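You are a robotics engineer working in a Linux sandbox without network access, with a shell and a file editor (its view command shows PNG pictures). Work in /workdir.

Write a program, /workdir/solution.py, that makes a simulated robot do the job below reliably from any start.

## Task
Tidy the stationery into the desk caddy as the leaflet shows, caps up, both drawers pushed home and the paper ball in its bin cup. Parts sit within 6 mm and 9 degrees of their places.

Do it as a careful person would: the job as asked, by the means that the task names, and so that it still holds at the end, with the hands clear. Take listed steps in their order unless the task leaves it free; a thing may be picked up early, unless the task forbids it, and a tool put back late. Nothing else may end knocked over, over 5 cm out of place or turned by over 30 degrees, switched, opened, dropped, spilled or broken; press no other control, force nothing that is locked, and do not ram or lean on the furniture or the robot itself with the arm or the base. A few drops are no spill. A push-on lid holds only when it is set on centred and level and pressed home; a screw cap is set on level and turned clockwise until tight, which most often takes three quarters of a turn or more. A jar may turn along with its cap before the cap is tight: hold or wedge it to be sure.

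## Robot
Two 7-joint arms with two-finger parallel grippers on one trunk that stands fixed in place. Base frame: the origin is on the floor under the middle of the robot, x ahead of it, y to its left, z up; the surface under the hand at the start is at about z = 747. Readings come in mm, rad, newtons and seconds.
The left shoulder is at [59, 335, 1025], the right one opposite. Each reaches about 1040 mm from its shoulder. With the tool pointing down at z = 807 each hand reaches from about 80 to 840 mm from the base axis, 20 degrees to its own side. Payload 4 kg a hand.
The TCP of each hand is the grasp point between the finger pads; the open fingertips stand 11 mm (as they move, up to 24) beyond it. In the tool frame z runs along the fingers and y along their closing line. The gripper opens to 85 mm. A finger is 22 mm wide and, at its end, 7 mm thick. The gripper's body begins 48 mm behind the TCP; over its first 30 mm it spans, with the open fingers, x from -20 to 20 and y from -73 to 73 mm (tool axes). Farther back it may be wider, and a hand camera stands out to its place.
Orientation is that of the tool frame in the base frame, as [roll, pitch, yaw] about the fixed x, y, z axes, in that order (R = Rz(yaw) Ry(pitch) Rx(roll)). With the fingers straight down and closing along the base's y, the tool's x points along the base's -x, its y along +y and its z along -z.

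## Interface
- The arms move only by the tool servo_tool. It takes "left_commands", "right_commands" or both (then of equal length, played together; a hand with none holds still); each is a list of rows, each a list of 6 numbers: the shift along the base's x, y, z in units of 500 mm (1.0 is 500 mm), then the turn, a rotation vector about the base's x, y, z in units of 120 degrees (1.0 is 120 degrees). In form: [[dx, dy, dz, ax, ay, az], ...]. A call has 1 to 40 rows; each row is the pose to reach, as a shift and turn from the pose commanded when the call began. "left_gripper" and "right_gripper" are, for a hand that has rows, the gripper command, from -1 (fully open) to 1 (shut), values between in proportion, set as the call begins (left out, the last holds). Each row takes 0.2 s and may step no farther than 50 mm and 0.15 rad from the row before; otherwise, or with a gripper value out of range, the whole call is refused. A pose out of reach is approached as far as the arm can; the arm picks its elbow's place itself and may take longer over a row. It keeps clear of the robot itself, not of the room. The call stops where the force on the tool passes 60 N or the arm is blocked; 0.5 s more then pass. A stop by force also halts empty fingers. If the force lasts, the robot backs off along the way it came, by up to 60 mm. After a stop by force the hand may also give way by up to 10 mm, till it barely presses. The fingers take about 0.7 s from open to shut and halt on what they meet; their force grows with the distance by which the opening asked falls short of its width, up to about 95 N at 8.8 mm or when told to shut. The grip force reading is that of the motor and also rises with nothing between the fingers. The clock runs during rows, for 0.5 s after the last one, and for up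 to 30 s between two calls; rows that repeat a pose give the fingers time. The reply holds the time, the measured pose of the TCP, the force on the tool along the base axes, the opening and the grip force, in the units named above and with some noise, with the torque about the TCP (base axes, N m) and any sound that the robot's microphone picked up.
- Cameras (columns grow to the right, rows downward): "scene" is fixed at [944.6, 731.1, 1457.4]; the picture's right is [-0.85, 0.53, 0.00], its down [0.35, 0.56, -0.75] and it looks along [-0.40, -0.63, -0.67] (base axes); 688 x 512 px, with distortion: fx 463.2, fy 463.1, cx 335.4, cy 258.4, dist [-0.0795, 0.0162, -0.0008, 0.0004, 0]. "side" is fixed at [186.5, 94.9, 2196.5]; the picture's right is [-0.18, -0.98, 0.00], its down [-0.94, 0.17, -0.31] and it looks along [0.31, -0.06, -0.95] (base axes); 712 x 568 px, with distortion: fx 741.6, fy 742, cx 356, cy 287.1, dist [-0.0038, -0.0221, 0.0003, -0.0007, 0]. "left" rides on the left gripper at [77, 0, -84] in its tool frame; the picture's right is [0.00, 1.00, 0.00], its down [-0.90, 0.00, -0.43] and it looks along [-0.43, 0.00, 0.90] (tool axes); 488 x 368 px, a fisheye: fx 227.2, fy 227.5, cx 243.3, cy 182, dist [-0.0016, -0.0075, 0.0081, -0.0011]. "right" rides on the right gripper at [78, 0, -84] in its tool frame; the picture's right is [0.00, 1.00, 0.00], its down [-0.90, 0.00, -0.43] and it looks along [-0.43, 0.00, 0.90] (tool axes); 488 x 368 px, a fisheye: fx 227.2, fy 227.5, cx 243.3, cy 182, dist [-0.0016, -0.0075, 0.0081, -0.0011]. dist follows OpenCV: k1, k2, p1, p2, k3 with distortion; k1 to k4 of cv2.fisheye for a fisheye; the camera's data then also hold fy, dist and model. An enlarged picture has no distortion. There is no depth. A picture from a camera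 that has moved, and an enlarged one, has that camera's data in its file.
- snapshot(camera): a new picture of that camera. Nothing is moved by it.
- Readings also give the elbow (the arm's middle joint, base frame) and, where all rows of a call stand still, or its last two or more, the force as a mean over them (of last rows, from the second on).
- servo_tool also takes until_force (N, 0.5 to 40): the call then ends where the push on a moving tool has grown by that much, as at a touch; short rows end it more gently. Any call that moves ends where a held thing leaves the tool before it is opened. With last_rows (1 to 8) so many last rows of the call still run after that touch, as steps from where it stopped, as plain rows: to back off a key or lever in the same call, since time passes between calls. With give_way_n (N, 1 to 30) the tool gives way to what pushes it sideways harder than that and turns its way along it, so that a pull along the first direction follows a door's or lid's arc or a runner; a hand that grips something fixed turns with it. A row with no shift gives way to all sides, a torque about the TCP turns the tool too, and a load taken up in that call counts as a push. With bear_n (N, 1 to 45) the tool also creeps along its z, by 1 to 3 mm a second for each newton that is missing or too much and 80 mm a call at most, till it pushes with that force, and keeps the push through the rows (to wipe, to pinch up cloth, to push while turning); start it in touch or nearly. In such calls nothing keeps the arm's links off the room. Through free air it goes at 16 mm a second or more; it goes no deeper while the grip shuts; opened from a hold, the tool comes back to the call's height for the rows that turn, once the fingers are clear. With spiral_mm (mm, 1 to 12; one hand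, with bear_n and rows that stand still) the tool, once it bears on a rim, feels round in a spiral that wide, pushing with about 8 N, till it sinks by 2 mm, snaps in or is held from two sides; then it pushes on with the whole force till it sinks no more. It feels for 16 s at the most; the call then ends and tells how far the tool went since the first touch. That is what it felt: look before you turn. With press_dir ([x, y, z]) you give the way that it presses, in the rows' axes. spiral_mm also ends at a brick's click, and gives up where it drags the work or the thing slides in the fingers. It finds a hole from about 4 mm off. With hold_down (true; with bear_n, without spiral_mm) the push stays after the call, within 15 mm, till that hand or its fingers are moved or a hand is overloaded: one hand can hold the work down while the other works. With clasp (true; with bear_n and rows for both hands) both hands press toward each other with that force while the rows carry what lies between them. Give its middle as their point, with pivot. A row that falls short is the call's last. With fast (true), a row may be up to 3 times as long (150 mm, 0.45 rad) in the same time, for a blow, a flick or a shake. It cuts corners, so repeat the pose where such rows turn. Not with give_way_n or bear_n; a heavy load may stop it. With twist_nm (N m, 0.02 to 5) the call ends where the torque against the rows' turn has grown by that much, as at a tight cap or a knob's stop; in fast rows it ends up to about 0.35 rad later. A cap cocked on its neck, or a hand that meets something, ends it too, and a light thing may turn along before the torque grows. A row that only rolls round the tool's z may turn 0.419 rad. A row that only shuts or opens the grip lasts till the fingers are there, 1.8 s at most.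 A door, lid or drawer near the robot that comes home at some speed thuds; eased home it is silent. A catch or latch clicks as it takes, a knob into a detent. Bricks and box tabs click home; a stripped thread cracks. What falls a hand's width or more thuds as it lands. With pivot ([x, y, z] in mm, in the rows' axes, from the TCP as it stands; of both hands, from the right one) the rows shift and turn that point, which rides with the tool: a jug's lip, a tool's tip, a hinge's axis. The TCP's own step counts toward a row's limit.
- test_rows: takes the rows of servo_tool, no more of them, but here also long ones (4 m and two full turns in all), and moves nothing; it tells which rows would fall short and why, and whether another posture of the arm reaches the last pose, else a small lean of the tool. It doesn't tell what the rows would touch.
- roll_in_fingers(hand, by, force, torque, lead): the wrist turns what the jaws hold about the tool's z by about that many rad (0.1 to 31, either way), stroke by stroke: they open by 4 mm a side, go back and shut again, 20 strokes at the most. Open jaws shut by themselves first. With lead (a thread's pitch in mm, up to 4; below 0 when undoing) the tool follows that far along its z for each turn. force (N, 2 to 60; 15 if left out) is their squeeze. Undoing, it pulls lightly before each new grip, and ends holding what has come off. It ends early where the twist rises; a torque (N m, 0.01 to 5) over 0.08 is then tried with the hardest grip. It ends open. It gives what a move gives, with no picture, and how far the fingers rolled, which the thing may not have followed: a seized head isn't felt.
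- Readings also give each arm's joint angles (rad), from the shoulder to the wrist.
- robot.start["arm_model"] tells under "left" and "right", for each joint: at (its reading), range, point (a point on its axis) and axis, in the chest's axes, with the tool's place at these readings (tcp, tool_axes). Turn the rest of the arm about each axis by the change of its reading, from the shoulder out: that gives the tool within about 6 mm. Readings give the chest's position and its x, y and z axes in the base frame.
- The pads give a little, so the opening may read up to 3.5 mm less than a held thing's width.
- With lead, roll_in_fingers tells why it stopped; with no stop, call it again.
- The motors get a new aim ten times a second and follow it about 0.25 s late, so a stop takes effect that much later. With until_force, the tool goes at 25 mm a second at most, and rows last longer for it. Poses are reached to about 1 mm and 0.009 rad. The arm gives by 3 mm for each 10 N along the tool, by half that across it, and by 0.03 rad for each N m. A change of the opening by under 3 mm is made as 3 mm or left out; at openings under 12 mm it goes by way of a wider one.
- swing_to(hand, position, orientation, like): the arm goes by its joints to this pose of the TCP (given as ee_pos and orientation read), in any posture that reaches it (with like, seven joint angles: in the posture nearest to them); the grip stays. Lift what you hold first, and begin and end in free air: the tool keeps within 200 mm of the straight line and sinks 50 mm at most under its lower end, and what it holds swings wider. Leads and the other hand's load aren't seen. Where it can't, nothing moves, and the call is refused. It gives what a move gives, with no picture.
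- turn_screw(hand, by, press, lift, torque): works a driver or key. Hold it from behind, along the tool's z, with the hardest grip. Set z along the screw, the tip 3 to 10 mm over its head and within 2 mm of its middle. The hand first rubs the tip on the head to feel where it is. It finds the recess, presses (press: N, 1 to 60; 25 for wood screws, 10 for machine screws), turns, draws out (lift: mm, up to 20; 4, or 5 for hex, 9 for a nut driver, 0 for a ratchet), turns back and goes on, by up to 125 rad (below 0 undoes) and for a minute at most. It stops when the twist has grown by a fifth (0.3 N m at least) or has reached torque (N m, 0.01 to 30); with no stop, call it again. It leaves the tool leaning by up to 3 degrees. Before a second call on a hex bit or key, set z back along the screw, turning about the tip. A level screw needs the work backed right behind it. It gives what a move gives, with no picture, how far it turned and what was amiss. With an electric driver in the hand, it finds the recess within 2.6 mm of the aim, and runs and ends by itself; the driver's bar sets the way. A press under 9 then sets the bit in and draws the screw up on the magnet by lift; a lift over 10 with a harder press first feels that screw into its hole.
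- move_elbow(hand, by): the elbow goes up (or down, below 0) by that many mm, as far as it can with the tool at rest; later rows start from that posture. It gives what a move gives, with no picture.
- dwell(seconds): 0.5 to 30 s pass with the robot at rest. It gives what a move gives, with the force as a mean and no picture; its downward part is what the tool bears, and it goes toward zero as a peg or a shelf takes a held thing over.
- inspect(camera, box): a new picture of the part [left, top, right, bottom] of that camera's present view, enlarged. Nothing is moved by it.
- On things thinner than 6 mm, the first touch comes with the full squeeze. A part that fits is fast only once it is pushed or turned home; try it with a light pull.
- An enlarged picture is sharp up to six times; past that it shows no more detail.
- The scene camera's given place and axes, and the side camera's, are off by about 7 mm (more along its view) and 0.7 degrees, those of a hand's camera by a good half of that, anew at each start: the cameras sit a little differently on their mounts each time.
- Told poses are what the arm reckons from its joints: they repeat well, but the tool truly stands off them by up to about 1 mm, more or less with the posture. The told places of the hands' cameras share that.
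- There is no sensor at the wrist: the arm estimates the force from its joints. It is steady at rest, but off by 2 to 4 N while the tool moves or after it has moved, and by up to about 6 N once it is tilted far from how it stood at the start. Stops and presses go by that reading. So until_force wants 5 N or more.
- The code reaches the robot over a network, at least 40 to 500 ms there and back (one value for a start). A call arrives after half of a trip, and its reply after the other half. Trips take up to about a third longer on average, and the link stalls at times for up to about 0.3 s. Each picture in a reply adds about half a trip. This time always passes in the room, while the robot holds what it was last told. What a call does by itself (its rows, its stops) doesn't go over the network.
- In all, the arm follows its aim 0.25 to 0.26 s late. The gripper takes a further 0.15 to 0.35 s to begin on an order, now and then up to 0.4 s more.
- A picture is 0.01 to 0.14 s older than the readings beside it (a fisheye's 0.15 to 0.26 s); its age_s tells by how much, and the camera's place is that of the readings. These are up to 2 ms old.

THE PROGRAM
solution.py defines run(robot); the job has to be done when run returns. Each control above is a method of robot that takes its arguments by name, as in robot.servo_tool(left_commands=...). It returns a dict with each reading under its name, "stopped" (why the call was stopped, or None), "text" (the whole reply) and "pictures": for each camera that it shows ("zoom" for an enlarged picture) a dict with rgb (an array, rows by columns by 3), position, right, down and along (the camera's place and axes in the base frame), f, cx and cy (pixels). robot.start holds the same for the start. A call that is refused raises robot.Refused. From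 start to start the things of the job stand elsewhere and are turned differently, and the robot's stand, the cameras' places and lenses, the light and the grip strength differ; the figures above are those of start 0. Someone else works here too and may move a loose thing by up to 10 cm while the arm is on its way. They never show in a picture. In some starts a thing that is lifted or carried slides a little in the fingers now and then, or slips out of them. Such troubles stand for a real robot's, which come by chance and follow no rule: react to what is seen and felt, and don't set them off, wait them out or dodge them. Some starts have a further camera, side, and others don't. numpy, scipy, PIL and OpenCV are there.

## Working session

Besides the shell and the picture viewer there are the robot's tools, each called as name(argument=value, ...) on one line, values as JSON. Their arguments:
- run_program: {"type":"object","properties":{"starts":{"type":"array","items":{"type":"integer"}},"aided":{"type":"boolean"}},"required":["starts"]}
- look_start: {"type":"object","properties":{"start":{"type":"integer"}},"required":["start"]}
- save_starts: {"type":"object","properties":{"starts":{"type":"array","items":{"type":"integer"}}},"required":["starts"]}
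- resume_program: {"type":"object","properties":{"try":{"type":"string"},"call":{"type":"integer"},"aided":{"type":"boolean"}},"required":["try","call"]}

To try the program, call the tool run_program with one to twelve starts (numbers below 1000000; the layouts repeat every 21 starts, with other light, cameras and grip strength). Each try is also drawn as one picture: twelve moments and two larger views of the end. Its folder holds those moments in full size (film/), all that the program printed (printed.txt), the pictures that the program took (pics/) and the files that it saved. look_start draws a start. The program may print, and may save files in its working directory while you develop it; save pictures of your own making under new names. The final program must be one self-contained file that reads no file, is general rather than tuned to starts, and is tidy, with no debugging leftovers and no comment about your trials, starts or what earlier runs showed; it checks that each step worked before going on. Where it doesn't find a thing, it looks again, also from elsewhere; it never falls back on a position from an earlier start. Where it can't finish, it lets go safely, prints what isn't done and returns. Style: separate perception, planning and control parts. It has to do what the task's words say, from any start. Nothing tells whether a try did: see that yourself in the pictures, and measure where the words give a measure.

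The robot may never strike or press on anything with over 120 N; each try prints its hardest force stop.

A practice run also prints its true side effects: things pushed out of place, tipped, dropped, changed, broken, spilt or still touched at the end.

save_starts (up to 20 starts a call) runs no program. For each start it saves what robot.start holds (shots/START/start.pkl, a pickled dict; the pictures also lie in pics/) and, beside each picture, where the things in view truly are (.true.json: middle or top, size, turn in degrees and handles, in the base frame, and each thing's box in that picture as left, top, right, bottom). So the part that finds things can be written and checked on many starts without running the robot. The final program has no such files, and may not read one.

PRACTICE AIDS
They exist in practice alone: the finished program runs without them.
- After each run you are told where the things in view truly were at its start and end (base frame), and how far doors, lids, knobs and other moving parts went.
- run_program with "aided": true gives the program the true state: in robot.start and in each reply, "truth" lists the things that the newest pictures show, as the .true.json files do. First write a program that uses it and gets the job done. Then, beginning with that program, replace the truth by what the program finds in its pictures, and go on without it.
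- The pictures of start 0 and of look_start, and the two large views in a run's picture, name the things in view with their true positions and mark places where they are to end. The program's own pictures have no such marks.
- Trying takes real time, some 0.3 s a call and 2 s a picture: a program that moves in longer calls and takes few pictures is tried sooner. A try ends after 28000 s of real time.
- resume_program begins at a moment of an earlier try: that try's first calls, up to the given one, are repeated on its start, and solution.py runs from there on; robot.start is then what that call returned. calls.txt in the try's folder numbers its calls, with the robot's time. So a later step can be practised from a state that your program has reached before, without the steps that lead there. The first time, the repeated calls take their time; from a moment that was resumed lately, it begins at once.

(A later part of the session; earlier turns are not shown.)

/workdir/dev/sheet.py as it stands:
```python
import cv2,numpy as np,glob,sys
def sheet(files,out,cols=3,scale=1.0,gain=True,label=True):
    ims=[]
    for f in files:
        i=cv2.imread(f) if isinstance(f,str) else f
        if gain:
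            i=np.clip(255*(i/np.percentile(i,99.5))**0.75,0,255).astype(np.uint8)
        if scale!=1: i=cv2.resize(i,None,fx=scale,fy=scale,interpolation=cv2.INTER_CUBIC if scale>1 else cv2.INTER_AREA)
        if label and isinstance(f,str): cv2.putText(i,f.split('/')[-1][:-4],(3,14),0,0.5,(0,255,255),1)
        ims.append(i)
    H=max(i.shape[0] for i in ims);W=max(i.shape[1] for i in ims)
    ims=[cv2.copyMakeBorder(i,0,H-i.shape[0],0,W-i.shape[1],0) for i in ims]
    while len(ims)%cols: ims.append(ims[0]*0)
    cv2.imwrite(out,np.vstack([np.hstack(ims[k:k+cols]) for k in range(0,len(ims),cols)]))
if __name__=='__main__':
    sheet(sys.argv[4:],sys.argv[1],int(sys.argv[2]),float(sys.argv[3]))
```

View /workdir/my/a.png

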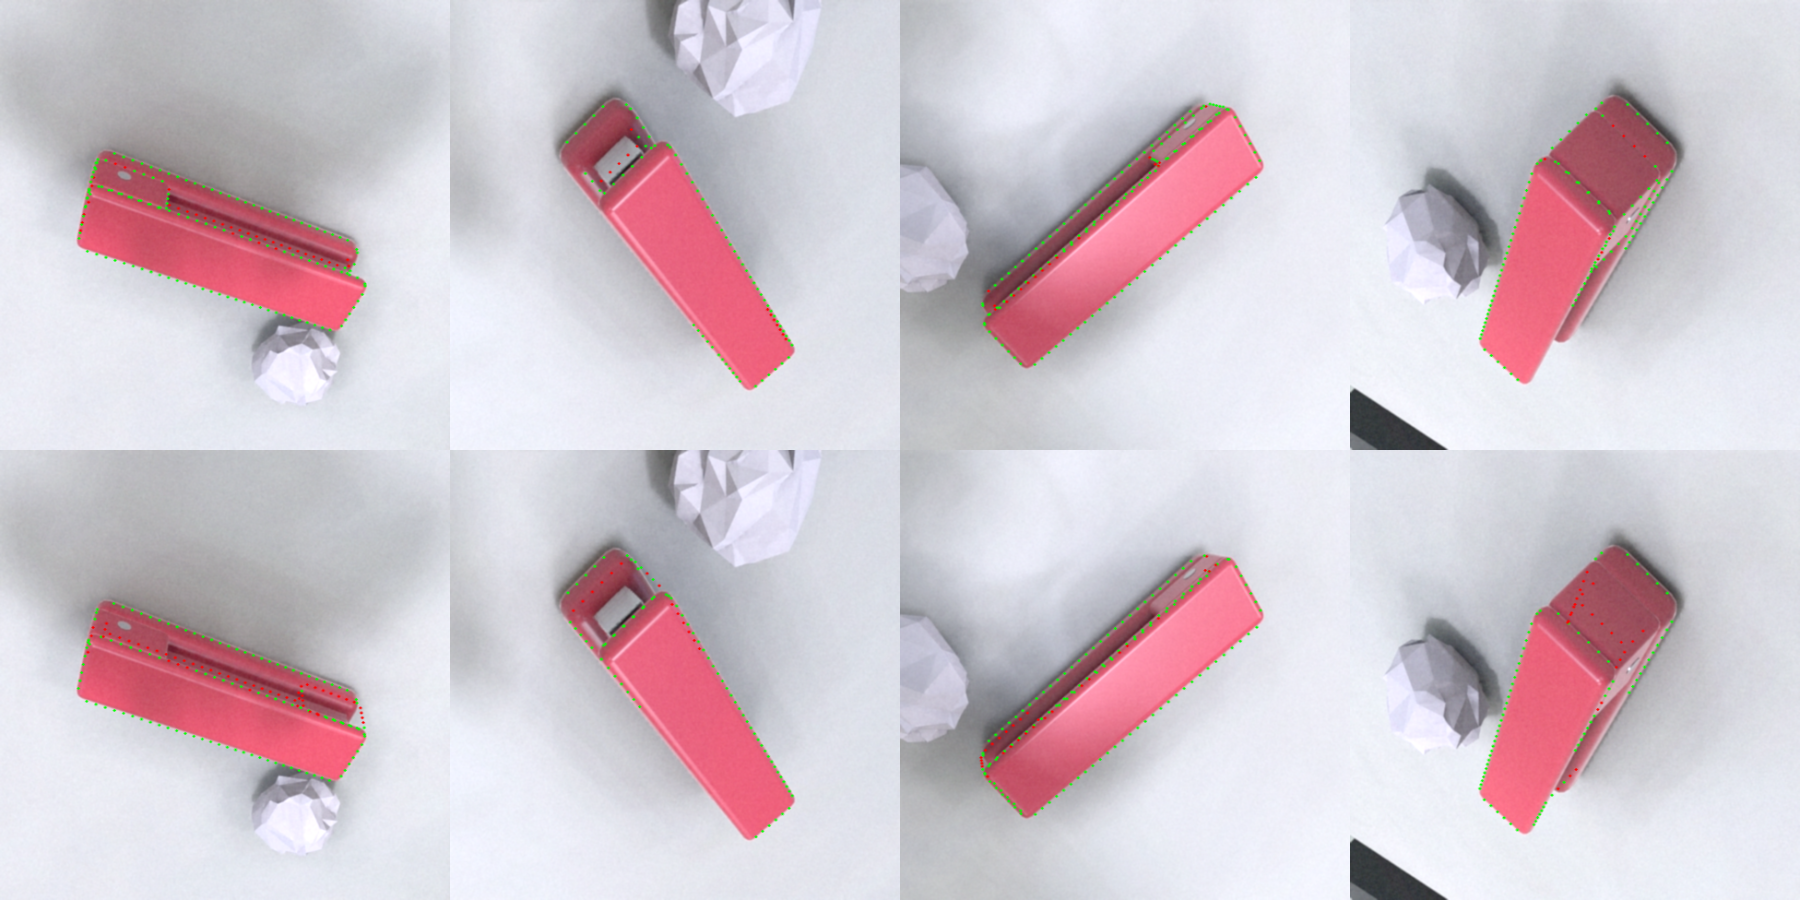

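```bash
cd /workdir && cat dev/rv.py && cat dev/hooks.py && ls keep runs && cat dev/x_flat.py && nproc && df -h . | tail -1
```

```text
"""views rebuilt from a run's pics"""
exec(open('/workdir/dev/sv.py').read())
import json,re,os
RUNS=sorted(d for d in glob.glob('/workdir/keep/0*') if glob.glob(d+'/state0*'))
class Run:
    def __init__(s,d):
        s.d=d=glob.glob('/workdir/keep/'+os.path.basename(d)+'*')[0]; s.n=int(d.split('start')[1]); s.st=st=pickle.load(open(sorted(glob.glob(d+'/state*'))[0],'rb'))
        s.cams={h:Camera(h) for h in SIDES}
        for h,c in s.cams.items(): c.pose,c.white=st['cams'][h]
        s.nums=sorted(int(os.path.basename(f).split('_')[0]) for f in glob.glob(d+'/pics/*_zoom.png'))
        s.leaflet=Solids(*st['leaflet']); s.level=st['level']; s.scale=st['things'][0][1]
        s.arms={h:Arm(h,dict(st['start'],pictures=st['pictures'])) for h in SIDES}
        T=[]
        for f in glob.glob(f'/workdir/shots/{s.n%21}/pics/*.true.json'):
            j=json.load(open(f)); j=j if isinstance(j,list) else j['things']
            T+=[t for t in j if not any(u['name']==t['name'] and u['centre']==t['centre'] for u in T)]
        s.true,s.Z,s.s=true_things(T)
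    def pic(s,n):
        p=json.load(open(f'{s.d}/pics/{n:03d}_zoom.json')); p['rgb']=cv2.imread(f'{s.d}/pics/{n:03d}_zoom.png')[:,:,::-1].copy(); return p
    def view(s,n,side=None,dist=500,at=None):
        p=s.pic(n); side=side or ('left' if p['position'][1]>0 else 'right'); tool=camera_pose(p)@inverse(s.arms[side].camera)
        if at is not None: dist=np.linalg.norm(np.subtract(p['position'],at))
        return View(p,tool,s.cams[side],carried(tool,hand_balls(85.0)),dist)
    def tiles(s): return [s.view(n,SIDES[i>=6]) for i,n in enumerate(s.nums[:12])]
    def num(s,call):
        """picture number of the inspect at (about) that call of log.txt"""
        ins=[int(l.split()[0]) for l in open(s.d+'/calls.txt') if 'inspect' in l]
        sim=[float(l.split()[1]) for l in open(s.d+'/calls.txt') if 'inspect' in l]
        t=[float(l.split()[1]) for l in open(s.d+'/log.txt') if l[:4].strip()==str(call)][0]
        k=min(range(len(ins)),key=lambda i:abs(sim[i]-t-0.5)+0.3*abs(ins[i]-call)); return s.nums[k]
def examined(R, names, things=None):
    """(call, true thing, last two views) of the first examine of each named part"""
    pos={}; done=set()
    for l in open(R.d+'/log.txt'):
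        m=re.search(r'swing (\w) \[(.*?)\]',l) or re.search(r'line  (\w) \d+ \[.*?\] \[(.*?)\]',l)
        if m: pos[m[1]]=np.array(m[2].split(),float)
        m=re.match(r' *(\d+) +\d+ examine (.*?) (True|False)',l)
        if not m or m[2] in done or m[2] not in R.true or not any(n in m[2] for n in names): continue
        done.add(m[2]); t=R.true[m[2]]; k=R.nums.index(R.num(int(m[1]))); views=[]
        for n in R.nums[k-1:k+1]:
            c=[R.view(n,s,at=t.middle) for s in SIDES]; p=np.array(R.pic(n)['position'])
            dd=[abs(np.linalg.norm(pos[s[0]]-p)-114) for s in SIDES]
            views.append(c[int(np.argmin(dd))] if min(dd)<4 else c)
        if isinstance(views[1],list): continue
        if isinstance(views[0],list): views[0]=views[0][SIDES.index(views[1].camera.side)]
        for v in views: v.error=Unknown()
        yield int(m[1]),t,views
# ---- development hooks ----
import pickle, time, os, builtins, traceback
np.set_printoptions(precision=2, suppress=True, linewidth=200)
cv2.setNumThreads(1)
_D = dict(f=None, calls=0, truth={}, shown=0, t0=time.time(), job=None, sim=0)
def log(*a):
    a = [str(x).replace('np.float64', '').replace('array', '') for x in a]
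    if _D['f'] is None: _D['f'] = open('log.txt', 'w')
    builtins.print(f"{_D['calls']:4d} {_D['sim']:6.0f}", *a, file=_D['f'], flush=True)
def dev_reply(hands, control, args):
    _D['calls'] += 1; r = hands.reading; _D['sim'] = r['time_s']
    side = args.get('hand') or next((s for s in SIDES if s + '_commands' in args), None)
    if side is None: return
    if 'hand' in args:
        log('   swing', side[0], np.array(r[side + '_ee_pos']), 'qerr', round(np.abs(hands.joints(side) - args['like']).max(), 2), 'perr', round(np.linalg.norm(np.subtract(args['position'], r[side + '_ee_pos'])), 1), r[side + '_finger_force'], r['stopped'] or '')
    else:
        rows = args[side + '_commands']
        log('   line ', side[0], len(rows), np.array(rows[-1][:3]) * 500, np.array(r[side + '_ee_pos']), 'F', r[side + '_wrist_force'], 'w', r[side + '_gripper_width'], r[side + '_finger_force'],
            round(42.5 * (1 - args[side + '_gripper']), 1) if side + '_gripper' in args else '', r['stopped'] or '')
    for key in r:
        if 'sound' in key or 'heard' in key: log('   SOUND', key, r[key])
def print(*a): log('PRINT', *a)
_NAMES = {'desk caddy': 'caddy', 'pocket punch': 'punch', 'pocket stapler': 'stapler', 'sticky tape': 'tape', 'clip drawer': 'drawer', 'board marker': 'marker'}
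def dev_refused(hands, args, why):
    log('REFUSED', why, args.get('hand'), args.get('position'), np.array(args.get('like', [])), {s: hands.joints(s) for s in SIDES})
def dev_picture(reply):
    _D['calls'] += 1
    if reply.get('truth'): _D['now'] = reply['truth']
    for t in reply.get('truth') or []: _D['truth'].setdefault(_NAMES.get(t['name'], t['name']), []).append(t)
def dev_error(thing):
    name = thing.kind.name.split()[-1] if thing.kind.name.split()[-1] in ('drawer', 'marker') else thing.kind.name
    T = [t for t in _D.get('now', []) if _NAMES.get(t['name'], t['name']) == name] or _D['truth'].get(name, [])[-4:]
    if not T: return ''
    low, high = thing.shape.solids.bounds(); c = apply(thing.pose, [(low + high) / 2 * thing.scale])[0]
    t = min(T, key=lambda t: np.linalg.norm(c - t['centre']))
    yaw = np.degrees(np.arctan2(thing.pose[1, 0], thing.pose[0, 0]))
    return f"| err {c - t['centre']} dyaw {(yaw - t['yaw'] + 180) % 360 - 180:.0f} tilt {t['tilt']}" + (f" s {thing.scale:.4f}/{t['size'][0] / 263.5:.3f} foot {t['foot_top_z'][0]}" if name == 'caddy' else '')
def dev_note(tag, thing, *a):
    log(tag, thing.kind.name if thing else '', *a, dev_error(thing) if thing else '')
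def dev_plan(part, reaches, cost):
    log('plan', part.kind.name, round(cost, 1), ' > '.join(f"{r.side[0]}{np.degrees(np.arccos(-r.tool[2, 2])):.0f}/w{r.width:.0f}@{r.tool[:3, 3].round()}" + (f'out{r.stop.out}' if r.stop.out is not None else '') for r in reaches or []), f"rt {time.time() - _D['t0']:.0f}")
def dev_draw(view, things, others):
    im = view.image[:, :, ::-1].copy()
    im = (255 * (im / np.percentile(im, 99.5)).clip(0, 1) ** 0.7).astype(np.uint8)
    for t in things:
        m = Match(t, view, sum((u.solids(1.0) for u in things if u is not t), others), 3)
        if not len(m.points): continue
        near = (m.strength * np.exp(-0.5 * (m.offsets / np.maximum(1, t.shape.slack * m.fineness)[:, None]) ** 2)).max(1)
        for p, n in zip(m.pixels, near): cv2.circle(im, tuple(int(round(x * 16)) for x in p), 14, (0, 255, 0) if n > 0.4 else (0, 0, 255), -1, cv2.LINE_AA, 4)
    return cv2.resize(im, (488, 488))
def dev_show(tag, things, views, others):
    ims = [dev_draw(v, things, others) for v in views]
    while len(ims) > 4 and len(ims) % 4: ims.append(0 * ims[0])
    cv2.imwrite(f"v{_D['calls']:04d}_{tag}.jpg", np.vstack([np.hstack(ims[i:i + 4]) for i in range(0, len(ims), 4)]), [cv2.IMWRITE_JPEG_QUALITY, 88])
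def dev_search(scout, thing, views, area):
    if not CONFIG.get('save'): return
    d = scout.desk
    pickle.dump(dict(name=thing.kind.name, area=area, truth=_D.get('now'), level=d.level, leaflet=(d.leaflet.poses, d.leaflet.halves, d.leaflet.rounds),
        things=[(t.pose, t.scale, t.known, t.stowed, t.oriented) for t in [d.caddy] + d.parts],
        views=[dict(image=v.image.astype(np.float16), focal=v.focal, centre=v.centre, told=v.told, tool=v.tool, balls=v.balls, grain=v.grain, shrink=v.shrink, size=v.size, cam=(v.camera.pose, v.camera.white)) for v in views]), open(f"search{_D['calls']:04d}.pkl", 'wb'))
def dev_skip(part): return part.kind.name not in CONFIG.get('only', [part.kind.name])
def dev_checkpoint(job, part):
    d = job.desk
    st = dict(things=[(t.pose, t.scale, t.known, t.stowed, t.oriented) for t in [d.caddy] + d.parts], level=d.level, ground=d.ground, calls=_D['calls'],
              leaflet=(d.leaflet.poses, d.leaflet.halves, d.leaflet.rounds), cams={s: (c.pose, c.white) for s, c in job.hands.cameras.items()},
              pictures={s: {k: (v if k != 'rgb' else v[:, :, :1] * 0) for k, v in job.hands.lenses[s].items()} for s in SIDES},
              start={k: v for k, v in _D['start'].items() if k not in ('pictures', 'text', 'truth')})
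    pickle.dump(st, open(f"state{_D['calls']:04d}.pkl", 'wb')); log('CHECKPOINT', part.kind.name, f"rt {time.time() - _D['t0']:.0f} cpu {time.process_time():.0f}")
def dev_resume(job):
    st = _D.get('state')
    if not st: return False
    d = job.desk
    for t, v in zip([d.caddy] + d.parts, st['things']): t.pose, t.scale, t.known, t.stowed, t.oriented = v
    d.level, d.ground, d.leaflet = st['level'], st['ground'], Solids(*st['leaflet']); d.fence([type('T', (), dict(middle=np.r_[g, d.level])) for g in st['ground']])
    for s, c in job.hands.cameras.items(): c.pose, c.white = st['cams'][s]
    job.hands.reading = _D['reading']; job.hands.aims = {s: job.hands.pose(s) for s in SIDES}; _D['calls'] = st['calls']
    return True
_run = run
def run(robot):
    _D['start'] = robot.start
    if robot.start['time_s'] > 0 and CONFIG.get('state'):
        st = _D['state'] = pickle.load(open(CONFIG['state'], 'rb')); _D['reading'] = robot.start
        class Proxy:
            start = dict(st['start'], pictures=st['pictures'])
            def __getattr__(self, name): return getattr(_D['robot'], name)
        _D['robot'] = robot; _D['start'] = Proxy.start; robot = Proxy()
    try: CONFIG.get('main', _run)(robot)
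    except Exception: log(traceback.format_exc()); builtins.print(traceback.format_exc()[-600:])
    log('END', __import__('resource').getrusage(0).ru_maxrss // 1000, 'MB', f"rt {time.time() - _D['t0']:.0f} cpu {time.process_time():.0f}")
keep:
017_start63
017_start65
017_start66
017_start67
017_start69
017_start79
024_start68
024_start71
025_start70
025_start72
025_start73
025_start75
025_start78
025_start80
026_start73
026_start77
026_start81
026_start82
026_start88
026_start99
027_start84
027_start85
029_start84
030_start84
031_start86
031_start87
031_start89
031_start90
031_start91
031_start92
033_start63
033_start68
033_start73
033_start87
033_start89
033_start90
034_start63
034_start68
034_start73
034_start90
035_start105
035_start106
035_start107
035_start108
035_start109
035_start110
036_start109
036_start111
036_start112
036_start113
036_start114
036_start116
037_start115
037_start117
037_start118
037_start119
037_start121
037_start125
038_start120
038_start122
038_start123
038_start124
043_start173
final_041.py

runs:
004_start1
005_start1
006_start0
006_start10
006_start11
006_start12
006_start2
006_start3
006_start4
006_start5
006_start6
006_start7
006_start8
006_start9
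007_start7
008_start7
009_start42
010_start42
011_start44
011_start45
011_start46
011_start47
011_start55
011_start56
011_start57
011_start58
011_start59
011_start60
011_start61
011_start62
012_start1
013_start1
014_start1
015_start64
015_start74
015_start76
015_start83
016_start20
017_start63
017_start65
017_start66
017_start67
017_start69
017_start79
018_start63
018_start65
018_start66
018_start67
018_start69
018_start79
019_start63
020_start69
020_start79
021_start63
022_start63
022_start69
022_start79
023_start68
023_start70
023_start71
023_start72
023_start78
023_start80
024_start68
024_start71
025_start70
025_start72
025_start73
025_start75
025_start78
025_start80
026_start73
026_start77
026_start81
026_start82
026_start88
026_start99
027_start84
027_start85
028_start84
029_start84
030_start84
031_start86
031_start87
031_start89
031_start90
031_start91
031_start92
032_start63
032_start69
032_start86
032_start87
032_start88
032_start90
033_start63
033_start68
033_start73
033_start87
033_start89
033_start90
034_start63
034_start68
034_start73
034_start90
035_start105
035_start106
035_start107
035_start108
035_start109
035_start110
036_start109
036_start111
036_start112
036_start113
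036_start114
036_start116
037_start115
037_start117
037_start118
037_start119
037_start121
037_start125
038_start120
038_start122
038_start123
038_start124
039_start141
039_start142
039_start143
039_start144
039_start145
039_start146
040_start162
041_start163
041_start164
041_start165
041_start166
041_start167
042_start168
042_start169
042_start170
042_start171
042_start172
043_start173
043_start174
043_start175
043_start176
043_start177

# practice only: lay parts down on other faces to try the recovery
_F = dict(done=set(), rng=None)
Tidier.TRIES, Tidier.ROUNDS, Tidier.PATIENCE = 5, 1, 4200.0
_old_put_away = Tidier.put_away
def _flat_put_away(self, part):
    if _F['rng'] is None: _F['rng'] = np.random.default_rng(int(_D['start']['pictures']['left']['rgb'].sum()))
    rng, name = _F['rng'], part.kind.name
    ups = {'grey drawer': [-EZ, EX, -EX], 'black drawer': [-EZ, EX, -EX], 'memo block': [EY, -EY], 'paste stick': [EY], 'correction fluid': [EY]}.get(name)
    if ups and part not in _F['done']:
        _F['done'].add(part)
        up = ups[rng.integers(len(ups))]
        self.scout.locate(part)
        def goals():
            spots, costs = self.planner.spots(part, self.desk.footprint(self.desk.caddy.pose))
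            return [Stop(shifted(pose, spot), cost) for pose in part.resting(up, np.arange(12) * np.pi / 6) for spot, cost in zip(spots[:6], costs)]
        self.bring(part, goals)
        self.mover.rise('left'); self.mover.rise('right')
        log('DROP', name, up, part.middle.round())
        part.pose = shifted(part.resting(part.kind.ups[0], np.zeros(1))[0], np.r_[part.middle[:2] + rng.uniform(-30, 30, 2), self.desk.level])
        part.lose()
    _old_put_away(self, part)
Tidier.put_away = _flat_put_away
2
/dev/vda        252G   19G   63G  23% /
```

```bash
cd /workdir && sed -n 1,400p src/60_hands.py
```

```text
# ======================================================================================
# Control
# ======================================================================================

SIDES = ("left", "right")
OTHER = dict(zip(SIDES, SIDES[::-1]))
HOLDING = 0.45   # N of grip force that tell of something between the fingers
TOUCH = 8.0      # N at which a careful move ends
DOWNWARD = np.diag([1.0, -1, -1])    # the axes of a tool that points down, with its camera on the far side


class Hands:
    """The robot's arms, fingers and hand cameras."""

    LEAST_CHANGE = 3.0    # mm; the jaws don't follow a smaller change of their opening

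    def __init__(self, robot):
        self.robot, self.reading = robot, robot.start
        self.arms = {side: Arm(side, robot.start) for side in SIDES}
        self.cameras = {side: Camera(side) for side in SIDES}
        self.lenses = {side: robot.start["pictures"][side] for side in SIDES}
        self.aims = {side: self.pose(side) for side in SIDES}
        self.settled = True

    def pose(self, side):
        return told_pose(self.reading, side)

    def joints(self, side):
        return np.array(self.reading[side + "_joint angles"])

    def width(self, side):
        return self.reading[side + "_gripper_width"]

    def pinch(self, side):
        return self.reading[side + "_finger_force"]

    def eye(self, side):
        return (self.pose(side) @ self.arms[side].camera)[:3, 3]

    def balls(self, side):
        links = self.arms[side].link_balls(self.joints(side))[1]
        return np.r_[carried(self.pose(side), hand_balls(self.width(side))), links]

    def _command(self, control, **arguments):
        """Gives why the robot stopped short, if it did."""
        try:
            self.reading = control(**arguments)
        except self.robot.Refused as refusal:
            dev_refused(self, arguments, refusal)  #DEV
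            raise Refusal(f"the robot refused a move: {refusal}") from None
        self.settled = False
        dev_reply(self, control, arguments)  #DEV
        return self.reading["stopped"]

    def _aimed(self, side, target, stopped):
        """Reckons the commanded pose, which rows count from; the tool scatters round it by about a millimetre."""
        missed = step_between(target, self.pose(side))
        self.cameras[side].error = Unknown()
        self.aims[side] = nudged(target, missed * (1 if stopped or np.linalg.norm(missed[:3]) > 2 else 0.3))
        return stopped

    def swing(self, side, joints, tool):
        angles = Rotation.from_matrix(tool[:3, :3]).as_euler("xyz")
        return self._aimed(side, tool, self._command(self.robot.swing_to, hand=side, position=tool[:3, 3].tolist(),
                                                     orientation=angles.tolist(), like=joints.tolist()))

    def line(self, side, target, pace, force):
        """Moves the tool straight to a pose by `pace` mm a row, ending at a push of `force` N if one is given."""
        step = step_between(self.aims[side], target)
        count = min(int(max(np.linalg.norm(step[:3]), 150 * np.linalg.norm(step[3:])) / pace) + 1, 40)
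        rows = np.linspace(0, 1, count + 1)[1:, None] * step / np.repeat([500, np.radians(120)], 3)
        arguments = {side + "_commands": rows.tolist()} | ({"until_force": force} if force else {})
        return self._aimed(side, target, self._command(self.robot.servo_tool, **arguments))

    def grip(self, side, width):
        arguments = {side + "_commands": [[0.0] * 6], side + "_gripper": float(np.clip(1 - width / 42.5, -1, 1))}
        if self._command(self.robot.servo_tool, **arguments):
            self._command(self.robot.servo_tool, **arguments)
            self.aims[side] = self.pose(side)

    def settle(self):
        if not self.settled:
            self._command(self.robot.dwell, seconds=0.5)
            self.settled = True

    def feels(self, side):
        """Whether there is something between the fingers; a weak reading is taken again at rest."""
        if self.pinch(side) < HOLDING:
            self._command(self.robot.dwell, seconds=0.5)
        return self.pinch(side) > HOLDING

    def pixels(self, side, points):
        """Where points appear in the whole fisheye picture."""
        lens = self.lenses[side]
        x, y, z = apply(inverse(self.pose(side) @ self.arms[side].camera), points).T
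        angle = np.arctan2(np.hypot(x, y), z)
        return lens["f"] * angle[:, None] * unit(np.c_[x, y]) + (lens["cx"], lens["cy"])

    def in_sight(self, side, points):
        pixels = self.pixels(side, points)
        middle = np.array(self.lenses[side]["rgb"].shape[1::-1]) / 2
        return np.all(np.abs(pixels - middle) < np.minimum(middle - 4, 200), 1)

    def picture(self, side, box, distance):
        """An enlarged view of a box of the fisheye picture, for things about that far away."""
        self.settle()
        reply = self.robot.inspect(camera=side, box=[int(edge) for edge in box])
        dev_picture(reply)  #DEV
        balls = np.concatenate([self.balls(each) for each in SIDES])
        return View(reply["pictures"]["zoom"], self.pose(side), self.cameras[side], balls, distance)

    def zoom(self, side, points):
        """An enlarged view of the points from where the hand is."""
        size = np.array(self.lenses[side]["rgb"].shape[1::-1])
        pixels = self.pixels(side, points).clip(np.maximum(size / 2 - 200, 0), np.minimum(size / 2 + 200, size))
        half = np.clip(np.ptp(pixels, axis=0).max() / 2 + 6, 38, size.min() / 2 - 10)
        middle = ((pixels.min(0) + pixels.max(0)) / 2).clip(half, size - half)
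        return self.picture(side, np.r_[middle - half, middle + half], np.linalg.norm(points.mean(0) - self.eye(side)))


class Mover:
    """Moves the hands clear of the things on the desk and of each other, and keeps track of what is held."""

    STRIDE = 0.9    # rad of a joint in one swing, so that the arm keeps to the planned way

    def __init__(self, hands, desk):
        self.hands, self.desk = hands, desk
        self.hold = None

    def holds(self, side):
        return self.hold is not None and self.hold.side == side

    def router(self, side, apart=0.0):
        """A router for one arm that keeps `apart` mm further off the other one; None leaves that one out."""
        hands, load, away = self.hands, hand_balls(self.hands.width(side)), []
        if self.holds(side):
            load, away = np.r_[load, self.hold.part.skin(self.hold.inside)], [self.hold.part]
        solids = self.desk.obstacles(*away)
        if apart is not None:
            other = OTHER[side]
            solids += hands.arms[other].solids(hands.joints(other), hands.width(other)).placed(np.eye(4), 1, apart)
        return Router(hands.arms[side], load, solids, self.desk.level)

    def _move(self, move, side, *arguments):
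        """Makes a move, with which the held part rides along unless it leaves the fingers; gives what stopped it."""
        for _ in range(2):
            before = self.hands.pose(side)
            stopped = move(side, *arguments)
            if self.holds(side):
                self.hold.part.pose = self.hands.pose(side) @ self.hold.inside
                self.check_hold(step_between(self.hands.pose(side), before)[:3] / 2)
            if not stopped or "left the tool" not in stopped:
                break
        return stopped

    def check_hold(self, back=np.zeros(3)):
        """Gives the held part up as lost, about that far back on its way, if the fingers no longer feel it."""
        hold = self.hold
        if not self.hands.feels(hold.side):
            self.hold, hold.part.pose = None, shifted(hold.part.pose, back)
            hold.part.lose()
            self.hands.grip(hold.side, hold.width + 2 * GAP)
            raise Setback(f"the {hold.part.kind.name} slipped out of the fingers")

    def line(self, side, target, pace=15.0, force=None, within=2.5):
        """Moves straight to a pose and makes good what is missed of it; gives whether a touch ended the move."""
        for _ in range(3):
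            stopped = self._move(self.hands.line, side, target, pace, force)
            if stopped and not force:
                raise Setback(f"the {side} arm was stopped: {stopped}")
            distance, angle = gap(self.hands.pose(side), target)
            if stopped or distance + angle < within:
                return bool(stopped)
        if distance + angle > within + 3:
            raise Setback(f"the {side} hand fell {distance:.0f} mm short")
        return False

    def rise(self, side):
        """Lifts the hand into free air."""
        gate = self.router(side).gate(self.hands.pose(side))
        if gap(gate, self.hands.pose(side))[0] > 1:
            self.line(side, gate, within=4)

    def follow(self, side, route, tool):
        """Swings through the postures of a route that ends with the tool at a pose; gives False if that is refused."""
        for via in route:
            stride, start = self.STRIDE, self.hands.joints(side)
            while start is not via:
                count = int(np.abs(via - start).max() / stride) + 1
                joints = via if count == 1 else start + (via - start) / count
                pose = tool if joints is route[-1] else self.hands.arms[side].forward(joints)[0]
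                try:
                    if stopped := self._move(self.hands.swing, side, joints, pose):
                        raise Setback(f"the {side} arm was stopped: {stopped}")
                    start = joints
                except Refusal:
                    if stride < self.STRIDE:
                        return False
                    stride /= 3
        return True

    def travel(self, side, tools, joints, apart=0.0, tries=3):
        """Goes to the first of some tool poses, each with a rough posture, that it finds a way to."""
        self.rise(side)
        router = self.router(side)
        joints, exact = self.hands.arms[side].solve(tools, joints)
        rooms = self.router(side, apart).room(joints)
        roomy = rooms > np.minimum(self.router(side, None).hand_room(tools) - 1, Router.MARGIN - 5)
        for i in np.flatnonzero(exact & roomy)[:tries]:
            route = router.route(self.hands.joints(side), joints[i])
            if route and self.follow(side, route, tools[i]):
                return True
        return False

    def go(self, side, poses):
        """Goes to the first of the tool poses, in a posture from which straight moves lead through the others."""
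        arm = self.hands.arms[side]
        gate = self.router(side, None).gate(poses[0])
        joints, costs = arm.postures(np.array([gate, *poses]))
        links = self.router(side, None).solids.clearance(arm.link_balls(joints)[1], 20).min((0, 2))
        costs = np.r_[costs[:1].clip(0, 6), costs[1:]].max(0) + 0.5 * np.ptp(joints, axis=0).max(-1) ** 2
        costs += Router.length(self.hands.joints(side), joints[0]) / 2500 + 0.1 * (20 - links)
        order = np.argsort(costs)[:np.count_nonzero(costs < costs.min() + 2.5)]
        gates = np.broadcast_to(gate, (len(order), 4, 4))
        if not len(order) or not self.travel(side, gates[:1], joints[0, order[:1]], 60):
            if not self.holds(OTHER[side]):
                self.park(OTHER[side], gate)
            if not len(order) or not self.travel(side, gates, joints[0, order]):
                raise Setback(f"no way for the {side} hand")
        if gap(gate, poses[0])[0] > 1 and self.line(side, poses[0], 5, TOUCH):
            self.line(side, gate)
            raise Setback(f"the {side} hand met something on its way down")

    def park(self, side, busy=None):
        """Takes a hand up and out to its own side, away from a tool pose where the other one will work."""
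        arm = self.hands.arms[side]
        places = grid((260, 360, 460), arm.outward * np.array([330, 450, 560]), self.desk.level + np.array([330, 450]))
        tools = frame(DOWNWARD, places)
        free = self.router(side, None).hand_room(tools) > Router.MARGIN
        places, tools = places[free], tools[free]
        joints, costs = arm.postures(tools)
        costs += Router.length(self.hands.joints(side), joints) / 2500
        if busy is not None:
            costs += np.clip(600 - np.linalg.norm(places[:, :2] - busy[:2, 3], axis=1), 0, None)[:, None] / 40
        place, posture = np.unravel_index(np.argsort(costs, None)[:np.count_nonzero(np.isfinite(costs))], costs.shape)
        if not self.travel(side, tools[place], joints[place, posture]):
            raise Setback(f"no way to park the {side} hand")

    def hidden(self, points, eyes, sides, sought):
        """Which points the arms of those sides, or things other than the sought ones, hide from each eye."""
        solids = self.desk.solids(*sought, grow=-1)
        balls = np.concatenate([self.hands.balls(side) for side in sides])
        return np.reshape([solids.hides(points, eye) | balls_hide(balls, points, eye) for eye in eyes],
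                          (-1, len(points)))

    def unseen(self, side, points, *sought):
        """The share of the points that a hand's camera can't see from where it is."""
        hidden = self.hidden(points, [self.hands.eye(side)], SIDES, sought)[0]
        return np.mean(hidden | ~self.hands.in_sight(side, points))

    def face(self, points, sought, wish, sides, distances, staying):
        """Brings the camera of one of the hands to see the points on the sought things; gives its side.

        `wish` rates sights from the points to an eye; `staying` is what it costs to look from where a hand is.
        """
        hands, centre, options = self.hands, (points.min(0) + points.max(0)) / 2, []

        def merit(eyes, hidden):
            return 6 * hidden + np.linalg.norm(eyes - centre, axis=1) / 220 + wish(unit(eyes - centre))

        for side in sides:
            arm = hands.arms[side]
            here = merit(hands.eye(side)[None], self.unseen(side, points, *sought))[0]
            options.append((here + staying, side, None, None))
            tools, eyes = viewpoints(arm, centre, distances)
            joints, costs = arm.postures(tools.reshape(-1, 4, 4))
            costs = 0.5 * costs + Router.length(hands.joints(side), joints) / 1300 + 0.5
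            router = self.router(side, 35)
            useful = np.isfinite(costs).reshape(len(eyes), -1).any(1)
            useful &= router.solids.clearance(as_balls(eyes, 25.0)) > Router.MARGIN
            merits = np.full(len(eyes), np.inf)
            merits[useful] = merit(eyes[useful], self.hidden(points, eyes[useful], [OTHER[side]], sought).mean(1))
            costs += np.repeat(merits, tools.shape[1])[:, None]
            best = np.argsort(costs, None)[:min(700, np.count_nonzero(np.isfinite(costs)))]
            pose, posture = np.unravel_index(best, costs.shape)
            roomy = router.room(joints[pose, posture]) > Router.MARGIN
            options += [(costs[i, j], side, tools.reshape(-1, 4, 4)[i], joints[i, j])
                        for i, j in zip(pose[roomy][:12], posture[roomy])]
        for _, side, tool, joints in sorted(options, key=lambda option: option[0]):
            if tool is None or self.travel(side, tool[None], joints[None]):
                return side
```

```bash
cd /workdir && cp -r src src_ctx10 && cat dev/sv.py && grep -n "def unlike\|def along_axis\|def from_above\|def across_grip\|def viewpoints" -A14 src/*.py | sed -n 1,90p && grep -a -n "examine\|DONE\|CHECKPOINT" keep/036_start111/log.txt | head -60
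```

```text
exec(open('/workdir/dev/lib.py').read())
from sheet import sheet
SURVEYS=sorted(glob.glob('/workdir/runs/01[01]_start*/views.pkl'))
KINDS={k.name:k for st in leaflet_steps() for k in st}; KINDS['caddy']=Kind('caddy',caddy_shape())
def survey_truth(V):
    seen=[]
    for v in V:
        for t in v['truth'] or []:
            if not any(u['name']==t['name'] and u['centre']==t['centre'] for u in seen): seen.append(t)
    return seen
NAMES={'desk caddy':'caddy','pocket punch':'punch','pocket stapler':'stapler','sticky tape':'tape'}
def true_things(T):
    c=[t for t in T if t['name']=='desk caddy'][0]; s=c['size'][0]/263.5
    Z=np.mean([t['foot_top_z'][0] for t in T if t['name'] in('pocket punch','pocket stapler','memo block','staple box')]); out={}
    dr=sorted([t for t in T if t['name']=='clip drawer'],key=lambda t:t['centre'][1])
    mk=sorted([t for t in T if t['name']=='board marker'],key=lambda t:t['yaw'])
    for t in T:
        if 'leaflet' in t['name'] or 'flap' in t['name']: continue
        n=NAMES.get(t['name'],t['name']); R=turn(EZ,np.radians(t['yaw'])); p=np.r_[t['centre'][:2],Z]
        if n=='clip drawer': n='black drawer' if t is dr[0] else 'grey drawer'
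        if n=='caddy': p=p-R[:,0]*42*s+[0,0,t['centre'][2]-48.2*s-Z]
        if n=='board marker':
            n='green marker' if t is mk[0] else 'orange marker'; R=R@turn(EX,-np.pi/2); p=p+EZ*8.3*s-R[:,2]*63.4*s
        out[n]=Thing(KINDS[n],frame(R,p),s)
    return out,Z,s

def load(f):
    V=pickle.load(open(f,'rb')); T=survey_truth(V); th,Z,s=true_things(T)
    cams={h:Camera(h) for h in('left','right')}
    for v in V: v['v']=View(v['pic'],v['tool'][v['hand']],cams[v['hand']],NOBALLS,500)
    tiles=[v['v'] for v in V if v['tag']=='tile']
    for h,c in cams.items(): c.white=np.median(np.concatenate([v.image[::8,::8].reshape(-1,3) for v in tiles if v.camera is c]),0)
    L=[t for t in T if 'leaflet' in t['name']][0]
    return V,th,Z,s,cams,tiles,L
src/46_route.py:82:def viewpoints(arm, centre, distances):
src/46_route.py-83-    """Tool poses (eyes, rolls, 4, 4) from which the arm's camera looks at a point, and those eyes."""
src/46_route.py-84-    azimuth, elevation, distance = grid(np.radians(np.arange(0, 360, 15)),
src/46_route.py-85-                                        np.radians((15, 28, 42, 57, 72, 85)), distances).T
src/46_route.py-86-    axes = turn(EZ, azimuth) @ turn(EY, -np.pi / 2 - elevation)
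src/46_route.py-87-    eyes = centre - distance[:, None] * axes[:, :, 2]
src/46_route.py-88-    axes = axes[:, None] @ turn(EZ, np.radians(np.arange(0, 360, 45))) @ aligning(SIGHT, EZ)
src/46_route.py-89-    return frame(axes, eyes[:, None] - axes @ arm.camera[:3, 3]), eyes
src/46_route.py-90-
src/46_route.py-91-
src/46_route.py:92:def unlike(views, centre):
src/46_route.py-93-    """A wish for sights (unit vectors from a point to an eye) that differ from those of earlier views."""
src/46_route.py-94-    earlier = np.reshape([unit(view.eye - centre) for view in views], (-1, 3))
src/46_route.py-95-    return lambda sights: 3 * np.max(1 - np.arccos(np.abs(sights @ earlier.T).clip(0, 1)) / 1.1, 1, initial=0)
src/46_route.py-96-
src/46_route.py-97-
src/46_route.py:98:def along_axis(axis, elevation):
src/46_route.py-99-    """A wish for sights from either end of a level axis, that many degrees above it."""
src/46_route.py-100-    level = unit(axis * (1, 1, 0))
src/46_route.py-101-    best = np.cos(np.radians(elevation)) * np.array([level, -level]) + np.sin(np.radians(elevation)) * EZ
src/46_route.py-102-    return lambda sights: 5 * (1 - np.max(sights @ best.T, 1))
src/46_route.py-103-
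src/46_route.py-104-
src/46_route.py:105:def from_above(wish):
src/46_route.py-106-    return lambda sights: wish(sights) / 2 + 6 * (1 - sights[:, 2])
src/46_route.py-107-
src/46_route.py-108-
src/46_route.py:109:def across_grip(tool, own_sight):
src/46_route.py-110-    """A wish for the sights that tell most beside the holding hand's own: low, and along the line of the pads."""
src/46_route.py-111-    return lambda sights: along_axis(tool[:3, 1], 30)(sights) / 2 + 2 * (sights @ unit(own_sight)) ** 2
65:  94    189 examine green marker False [(0.77), (0.47), (0.43), (0.37), (0.29), (0.24)] 90 
71: 103    205 examine correction fluid False [(0.63)] 0 
82: 117    236 examine paper ball False [(0.77)] 0 
83: 117    236 CHECKPOINT grey drawer rt 284 cpu 54
85: 121    240 examine grey drawer False [(0.7), (0.46), (0.46), (0.36), (0.3), (0.25)] 0 
139: 194    320 DONE grey drawer [-0.5  0.5  0.3] 
140: 194    320 CHECKPOINT black drawer rt 382 cpu 60
144: 201    330 examine black drawer False [(0.87), (0.52), (0.52), (0.52), (0.3), (0.27)] 0 
152: 211    346 examine paste stick False [(0.74)] 0 
237: 320    513 DONE black drawer [0.1 0.5 0.3] 
238: 320    513 CHECKPOINT staple box rt 564 cpu 69
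243: 328    527 examine staple box False [(0.85)] 0 
281: 378    582 examine staple box True [(0.86)] 1 
282: 378    582 DONE staple box [-0.2  0.6  0.6] 
283: 378    582 CHECKPOINT tape rt 648 cpu 73
292: 390    606 examine tape False [(0.76)] 0 
323: 425    658 examine tape False [(0.75), (0.71), (0.7), (0.7), (0.7), (0.7)] 0 
327: 430    669 examine tape False [(0.77), (0.73), (0.73), (0.72), (0.72), (0.72)] 0 
328: 432    669 examine tape True [(0.8)] 0 
332: 439    679 examine caddy True [(0.75)] 0 
371: 490    740 examine tape True [(0.9)] 1 
372: 490    740 DONE tape [-0.4  0.8  0.8] 
373: 490    740 CHECKPOINT punch rt 787 cpu 80
378: 498    752 examine punch False [(0.52), (0.34), (0.34), (0.19), (0.18), (0.14)] 0 
432: 576    857 examine punch True [(0.72)] 91 
433: 576    857 DONE punch [-0.5  2.   1.4] 
434: 576    857 CHECKPOINT memo block rt 911 cpu 95
436: 580    861 examine memo block False [(0.83)] 0 
474: 633    928 examine memo block True [(0.92)] 0 
475: 633    928 DONE memo block [-0.5  0.5  0.6] 
476: 633    928 CHECKPOINT paste stick rt 984 cpu 100
480: 640    939 examine paste stick True [(0.81)] 0 
517: 692   1004 examine paste stick True [(0.78)] 1 
518: 692   1004 DONE paste stick [-0.4  0.7  0.6] 
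519: 692   1004 CHECKPOINT correction fluid rt 1058 cpu 104
526: 702   1022 examine correction fluid True [(0.63)] 0 
566: 757   1096 examine correction fluid True [(0.69)] 1 
567: 757   1096 DONE correction fluid [-0.5  0.6  0.8] 
568: 757   1096 CHECKPOINT stapler rt 1139 cpu 109
575: 767   1115 examine stapler False [(0.64), (0.51), (0.51), (0.37), (0.36), (0.34)] 0 
610: 803   1188 examine stapler False [(0.61), (0.52), (0.47), (0.42), (0.41), (0.4)] 90 
611: 805   1188 examine stapler True [(0.71)] 90 
696: 912   1359 examine stapler True [(0.68)] 90 
697: 912   1359 DONE stapler [-0.3  0.7  0.3] 
698: 912   1359 CHECKPOINT paper ball rt 1381 cpu 144
699: 914   1359 examine paper ball True [(0.73)] 0 
736: 967   1422 examine paper ball True [(0.71)] 0 
737: 967   1422 DONE paper ball [-0.6  8.1  0. ] 
738: 967   1422 CHECKPOINT orange marker rt 1436 cpu 149
743: 975   1433 examine orange marker False [(0.82), (0.47), (0.41), (0.32), (0.29), (0.26)] 90 
782:1029   1507 examine orange marker True [(0.64)] 1 
783:1029   1507 DONE orange marker [-0.8  0.8  0.4] 
784:1029   1507 CHECKPOINT green marker rt 1517 cpu 154
788:1036   1516 examine green marker True [(0.74)] 90 
825:1089   1586 examine green marker True [(0.65)] 1 
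826:1089   1586 DONE green marker [-0.9  0.1  0.5] 
830:1096   1595 examine caddy True [(0.64)] 0 
```

```bash
cd /workdir && cat src/32_search.py | sed -n 60,210p; grep -n "def likeness_gap" -A10 src/*.py
```

```text
def haunts(thing, views, others, room, low, high, count):
    """So many points between two corners round which the views show most of the thing's colour beside edges."""
    spots = grid(*(np.arange(a, b, 6.0) for a, b in zip(low, high)))
    extents = np.sort(np.ptp(thing.shape.solids.bounds(), axis=0))
    signs = []
    for view in views:
        busy = cv2.dilate(cv2.blur(view.slopes[0], (3, 3)), np.ones((9, 9)))
        signs.append(cv2.GaussianBlur(view.likeness(thing.shape.colour) * busy, (0, 0), extents[1:].mean() / 5))
    for hiding, keep in ((False, 40 * count), (True, count)):
        sums, seers = np.zeros((2, len(spots)))
        for view, sign in zip(views, signs):
            shares, seen = view.read(sign, spots)
            seen = view.shows(spots, others) if hiding else seen
            sums += np.log(shares + 0.02) * seen
            seers += seen
        scores = np.where(seers > 1, (sums - 1) / (seers + 0.3), -np.inf)
        if hiding:
            scores[room(thing, spots) < extents[0] / 2 - 6] = -np.inf
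        spots = spots[np.argsort(-scores)[:min(keep, np.count_nonzero(scores > -3))]]
    return spots


def tumbles(thing, views, others, room, low, high):
    """The likeliest poses, best first, for the thing lying any way up, where there is room, between two corners."""
    rng, centre = np.random.default_rng(0), thing.shape.centre * thing.scale
    count = 1 if thing.kind.crumpled else 150 if thing.kind.turns == ROUND else 1200
    spins = (frame(Rotation.random(count, random_state=rng).as_matrix() if count > 1 else [np.eye(3)])
             @ frame(None, -centre))
    spots, scored = haunts(thing, views, others, room, low, high, min(500000 // count, 3000)), []
    for shifts in cells(spots, 48):
        near = best_views(shifts.mean(0), views, others)
        for poses in np.array_split(spins, count // 200 + 1):
            scored += peaks(agreement(thing, poses, shifts, near), poses, shifts)

    def climbed(pose, step):
        middle = apply(pose, [centre])[0]
        turns = Rotation.from_rotvec(rng.normal(0, 1.6 * step / thing.radius, (24, 3)) * (np.arange(24) > 0)[:, None])
        poses = frame(turns.as_matrix()[:count], middle) @ shifted(pose, -middle)
        shifts, seen = step * grid(*[(-1, 0, 1)] * 3), best_views(middle, views, others)
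        score, pose = best_first(peaks(agreement(thing, poses, shifts, seen), poses, shifts))[0]
        return score * np.mean(room(thing, thing.skin(pose)) > -2 * step) ** 2, pose

    for step, keep in ((4, 150), (3.5, 80), (3, 40), (2.5, 25), (2, 16), (1.5, 16)):
        scored = [climbed(pose, step) for pose in distinct(thing, best_first(scored), (8, 15), keep)]
    return distinct(thing, best_first(scored), (8, 15), 10)


def cells(spots, size):
    """The spots in groups that each lie within a cube of that size."""
    keys = spots // size
    return [spots[np.all(keys == key, 1)] for key in np.unique(keys, axis=0)]


def best_first(scored):
    return sorted(scored, key=lambda entry: -entry[0])


def peaks(scores, poses, shifts):
    """Score and pose for the best shift of each pose, and for the best pose at each of the better shifts."""
    pairs = {*enumerate(scores.argmax(1)), *((scores[:, j].argmax(), j) for j in np.argsort(-scores.max(0))[:30])}
    return [(scores[i, j], shifted(poses[i], shifts[j])) for i, j in sorted(pairs)]


def slips(thing, tool, views):
    """The likeliest poses, best first, for a held thing that has slid or turned between the pads."""
    spins = frame(turn(EY, np.radians(np.arange(-90, 91, 5))))
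    poses = tool @ spins @ inverse(tool) @ thing.pose
    shifts = grid(np.arange(-28, 29, 4), [0], np.arange(-28, 29, 4)) @ tool[:3, :3].T
    return distinct(thing, best_first(peaks(agreement(thing, poses, shifts, views), poses, shifts)), (6, 8), 4)


def shoves(thing, views):
    """The likeliest poses, best first, for a resting thing that has shifted or turned a little."""
    poses = frame(turn(EZ, np.radians(np.arange(-20, 21, 5))), thing.middle) @ shifted(thing.pose, -thing.middle)
    shifts = grid(np.arange(-24, 25, 3), np.arange(-24, 25, 3), [0])
    return distinct(thing, best_first(peaks(agreement(thing, poses, shifts, views), poses, shifts)), (6, 8), 3)


def best_views(point, views, others, count=3):
    """The views that show a point nearest to their middle."""
    showing = [view for view in views if view.shows(point[None], others)[0]]
    return sorted(showing, key=lambda view: np.abs(view.project(point)[0] - view.size / 2).max())[:count]


def likeness_gap(thing, poses, other):
    """How far poses (..., 4, 4) of a thing are from another one (mm, degrees), turns that look alike aside."""
    middle = [thing.shape.centre * thing.scale]
    distance = np.linalg.norm(apply(poses, middle) - apply(other, middle), axis=(-2, -1))
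    if thing.kind.turns == ROUND:
        cosine = poses[..., :3, 2] @ other[:3, 2]
    else:
        traces = np.einsum("...ij,tij->...t", poses[..., :3, :3], (other @ thing.kind.twins)[:, :3, :3])
        cosine = (traces.max(-1) - 1) / 2
    return distance, np.degrees(np.arccos(np.clip(cosine, -1, 1)))


def distinct(thing, ranked, apart=(14, 25), count=6):
    """The best of the scored poses that differ from one another by so many mm or degrees."""
    poses, kept = np.array([pose for score, pose in ranked if score >= 0.5 * ranked[0][0]]), []
    while len(poses) and len(kept) < count:
        kept.append(poses[0])
        distances, angles = likeness_gap(thing, poses, poses[0])
        poses = poses[(distances > apart[0]) | (angles > apart[1])]
    return kept


LEAFLET_WIDTH = 435.0


def common_points(views):
    """Points in the room that two neighbouring views both show."""
    sift, points = cv2.SIFT_create(1500, contrastThreshold=0.02), []
    marks = [sift.detectAndCompute(view.image.mean(-1).astype(np.uint8), None) for view in views]
    for (a, (spots_a, codes_a)), (b, (spots_b, codes_b)) in itertools.combinations(zip(views, marks), 2):
        base = b.eye - a.eye
        if not 60 < np.linalg.norm(base) < 260 or min(len(spots_a), len(spots_b)) < 8:
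            continue
        pairs = [m for m, n in cv2.BFMatcher().knnMatch(codes_a, codes_b, 2) if m.distance < 0.8 * n.distance]
        first = a.rays(np.reshape([spots_a[m.queryIdx].pt for m in pairs], (-1, 2)))
        second = b.rays(np.reshape([spots_b[m.trainIdx].pt for m in pairs], (-1, 2)))
        across = np.cross(first, second)
        reach = np.sum(np.cross(base, second) * across, 1) / (np.sum(across ** 2, 1) + 1e-9)
        met = (np.abs(unit(across) @ base) < 6) & (reach > 120) & (reach < 900)
        points += list((a.eye + reach[:, None] * first)[met])
    return np.reshape(points, (-1, 3))


def find_leaflet(views, level):
    """The leaflet's leaning board, with the stand behind it, as a solid."""
    points = common_points(views)
    points = points[(points[:, 2] > level + 15) & (points[:, 2] < level + 330)]
    board, rng = points[:0], np.random.default_rng(0)
    for _ in range(600 if len(points) > 12 else 0):
        a, b, c = points[rng.choice(len(points), 3, replace=False)]
        normal = unit(np.cross(b - a, c - a))
        on = points[np.abs((points - a) @ normal) < 5]
        if 0.2 < abs(normal[2]) < 0.85 and len(on) > len(board):
            board = on
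    if len(board) < 25:
        raise Setback("the leaflet isn't to be seen")
    centre = board.mean(0)
    normal = np.linalg.svd(board - centre, full_matrices=False)[2][2]
    normal *= np.sign(normal[2])
    along = unit(np.cross(EZ, normal))
    up = np.cross(normal, along)
    places = np.sort((board - centre) @ along)
    run = max((places[(places >= first) & (places < first + LEAFLET_WIDTH)] for first in places), key=len)
    margin = max(30, LEAFLET_WIDTH - 15 - np.ptp(run))
    foot, top = (level + np.array([0, 295]) - centre[2]) / up[2]
    slab = block((run[0] - margin, foot - 10, -180), (run[-1] + margin, top, 4))
    return slab.placed(frame(np.c_[along, up, normal], centre))
src/32_search.py:144:def likeness_gap(thing, poses, other):
src/32_search.py-145-    """How far poses (..., 4, 4) of a thing are from another one (mm, degrees), turns that look alike aside."""
src/32_search.py-146-    middle = [thing.shape.centre * thing.scale]
src/32_search.py-147-    distance = np.linalg.norm(apply(poses, middle) - apply(other, middle), axis=(-2, -1))
src/32_search.py-148-    if thing.kind.turns == ROUND:
src/32_search.py-149-        cosine = poses[..., :3, 2] @ other[:3, 2]
src/32_search.py-150-    else:
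src/32_search.py-151-        traces = np.einsum("...ij,tij->...t", poses[..., :3, :3], (other @ thing.kind.twins)[:, :3, :3])
src/32_search.py-152-        cosine = (traces.max(-1) - 1) / 2
src/32_search.py-153-    return distance, np.degrees(np.arccos(np.clip(cosine, -1, 1)))
src/32_search.py-154-
```

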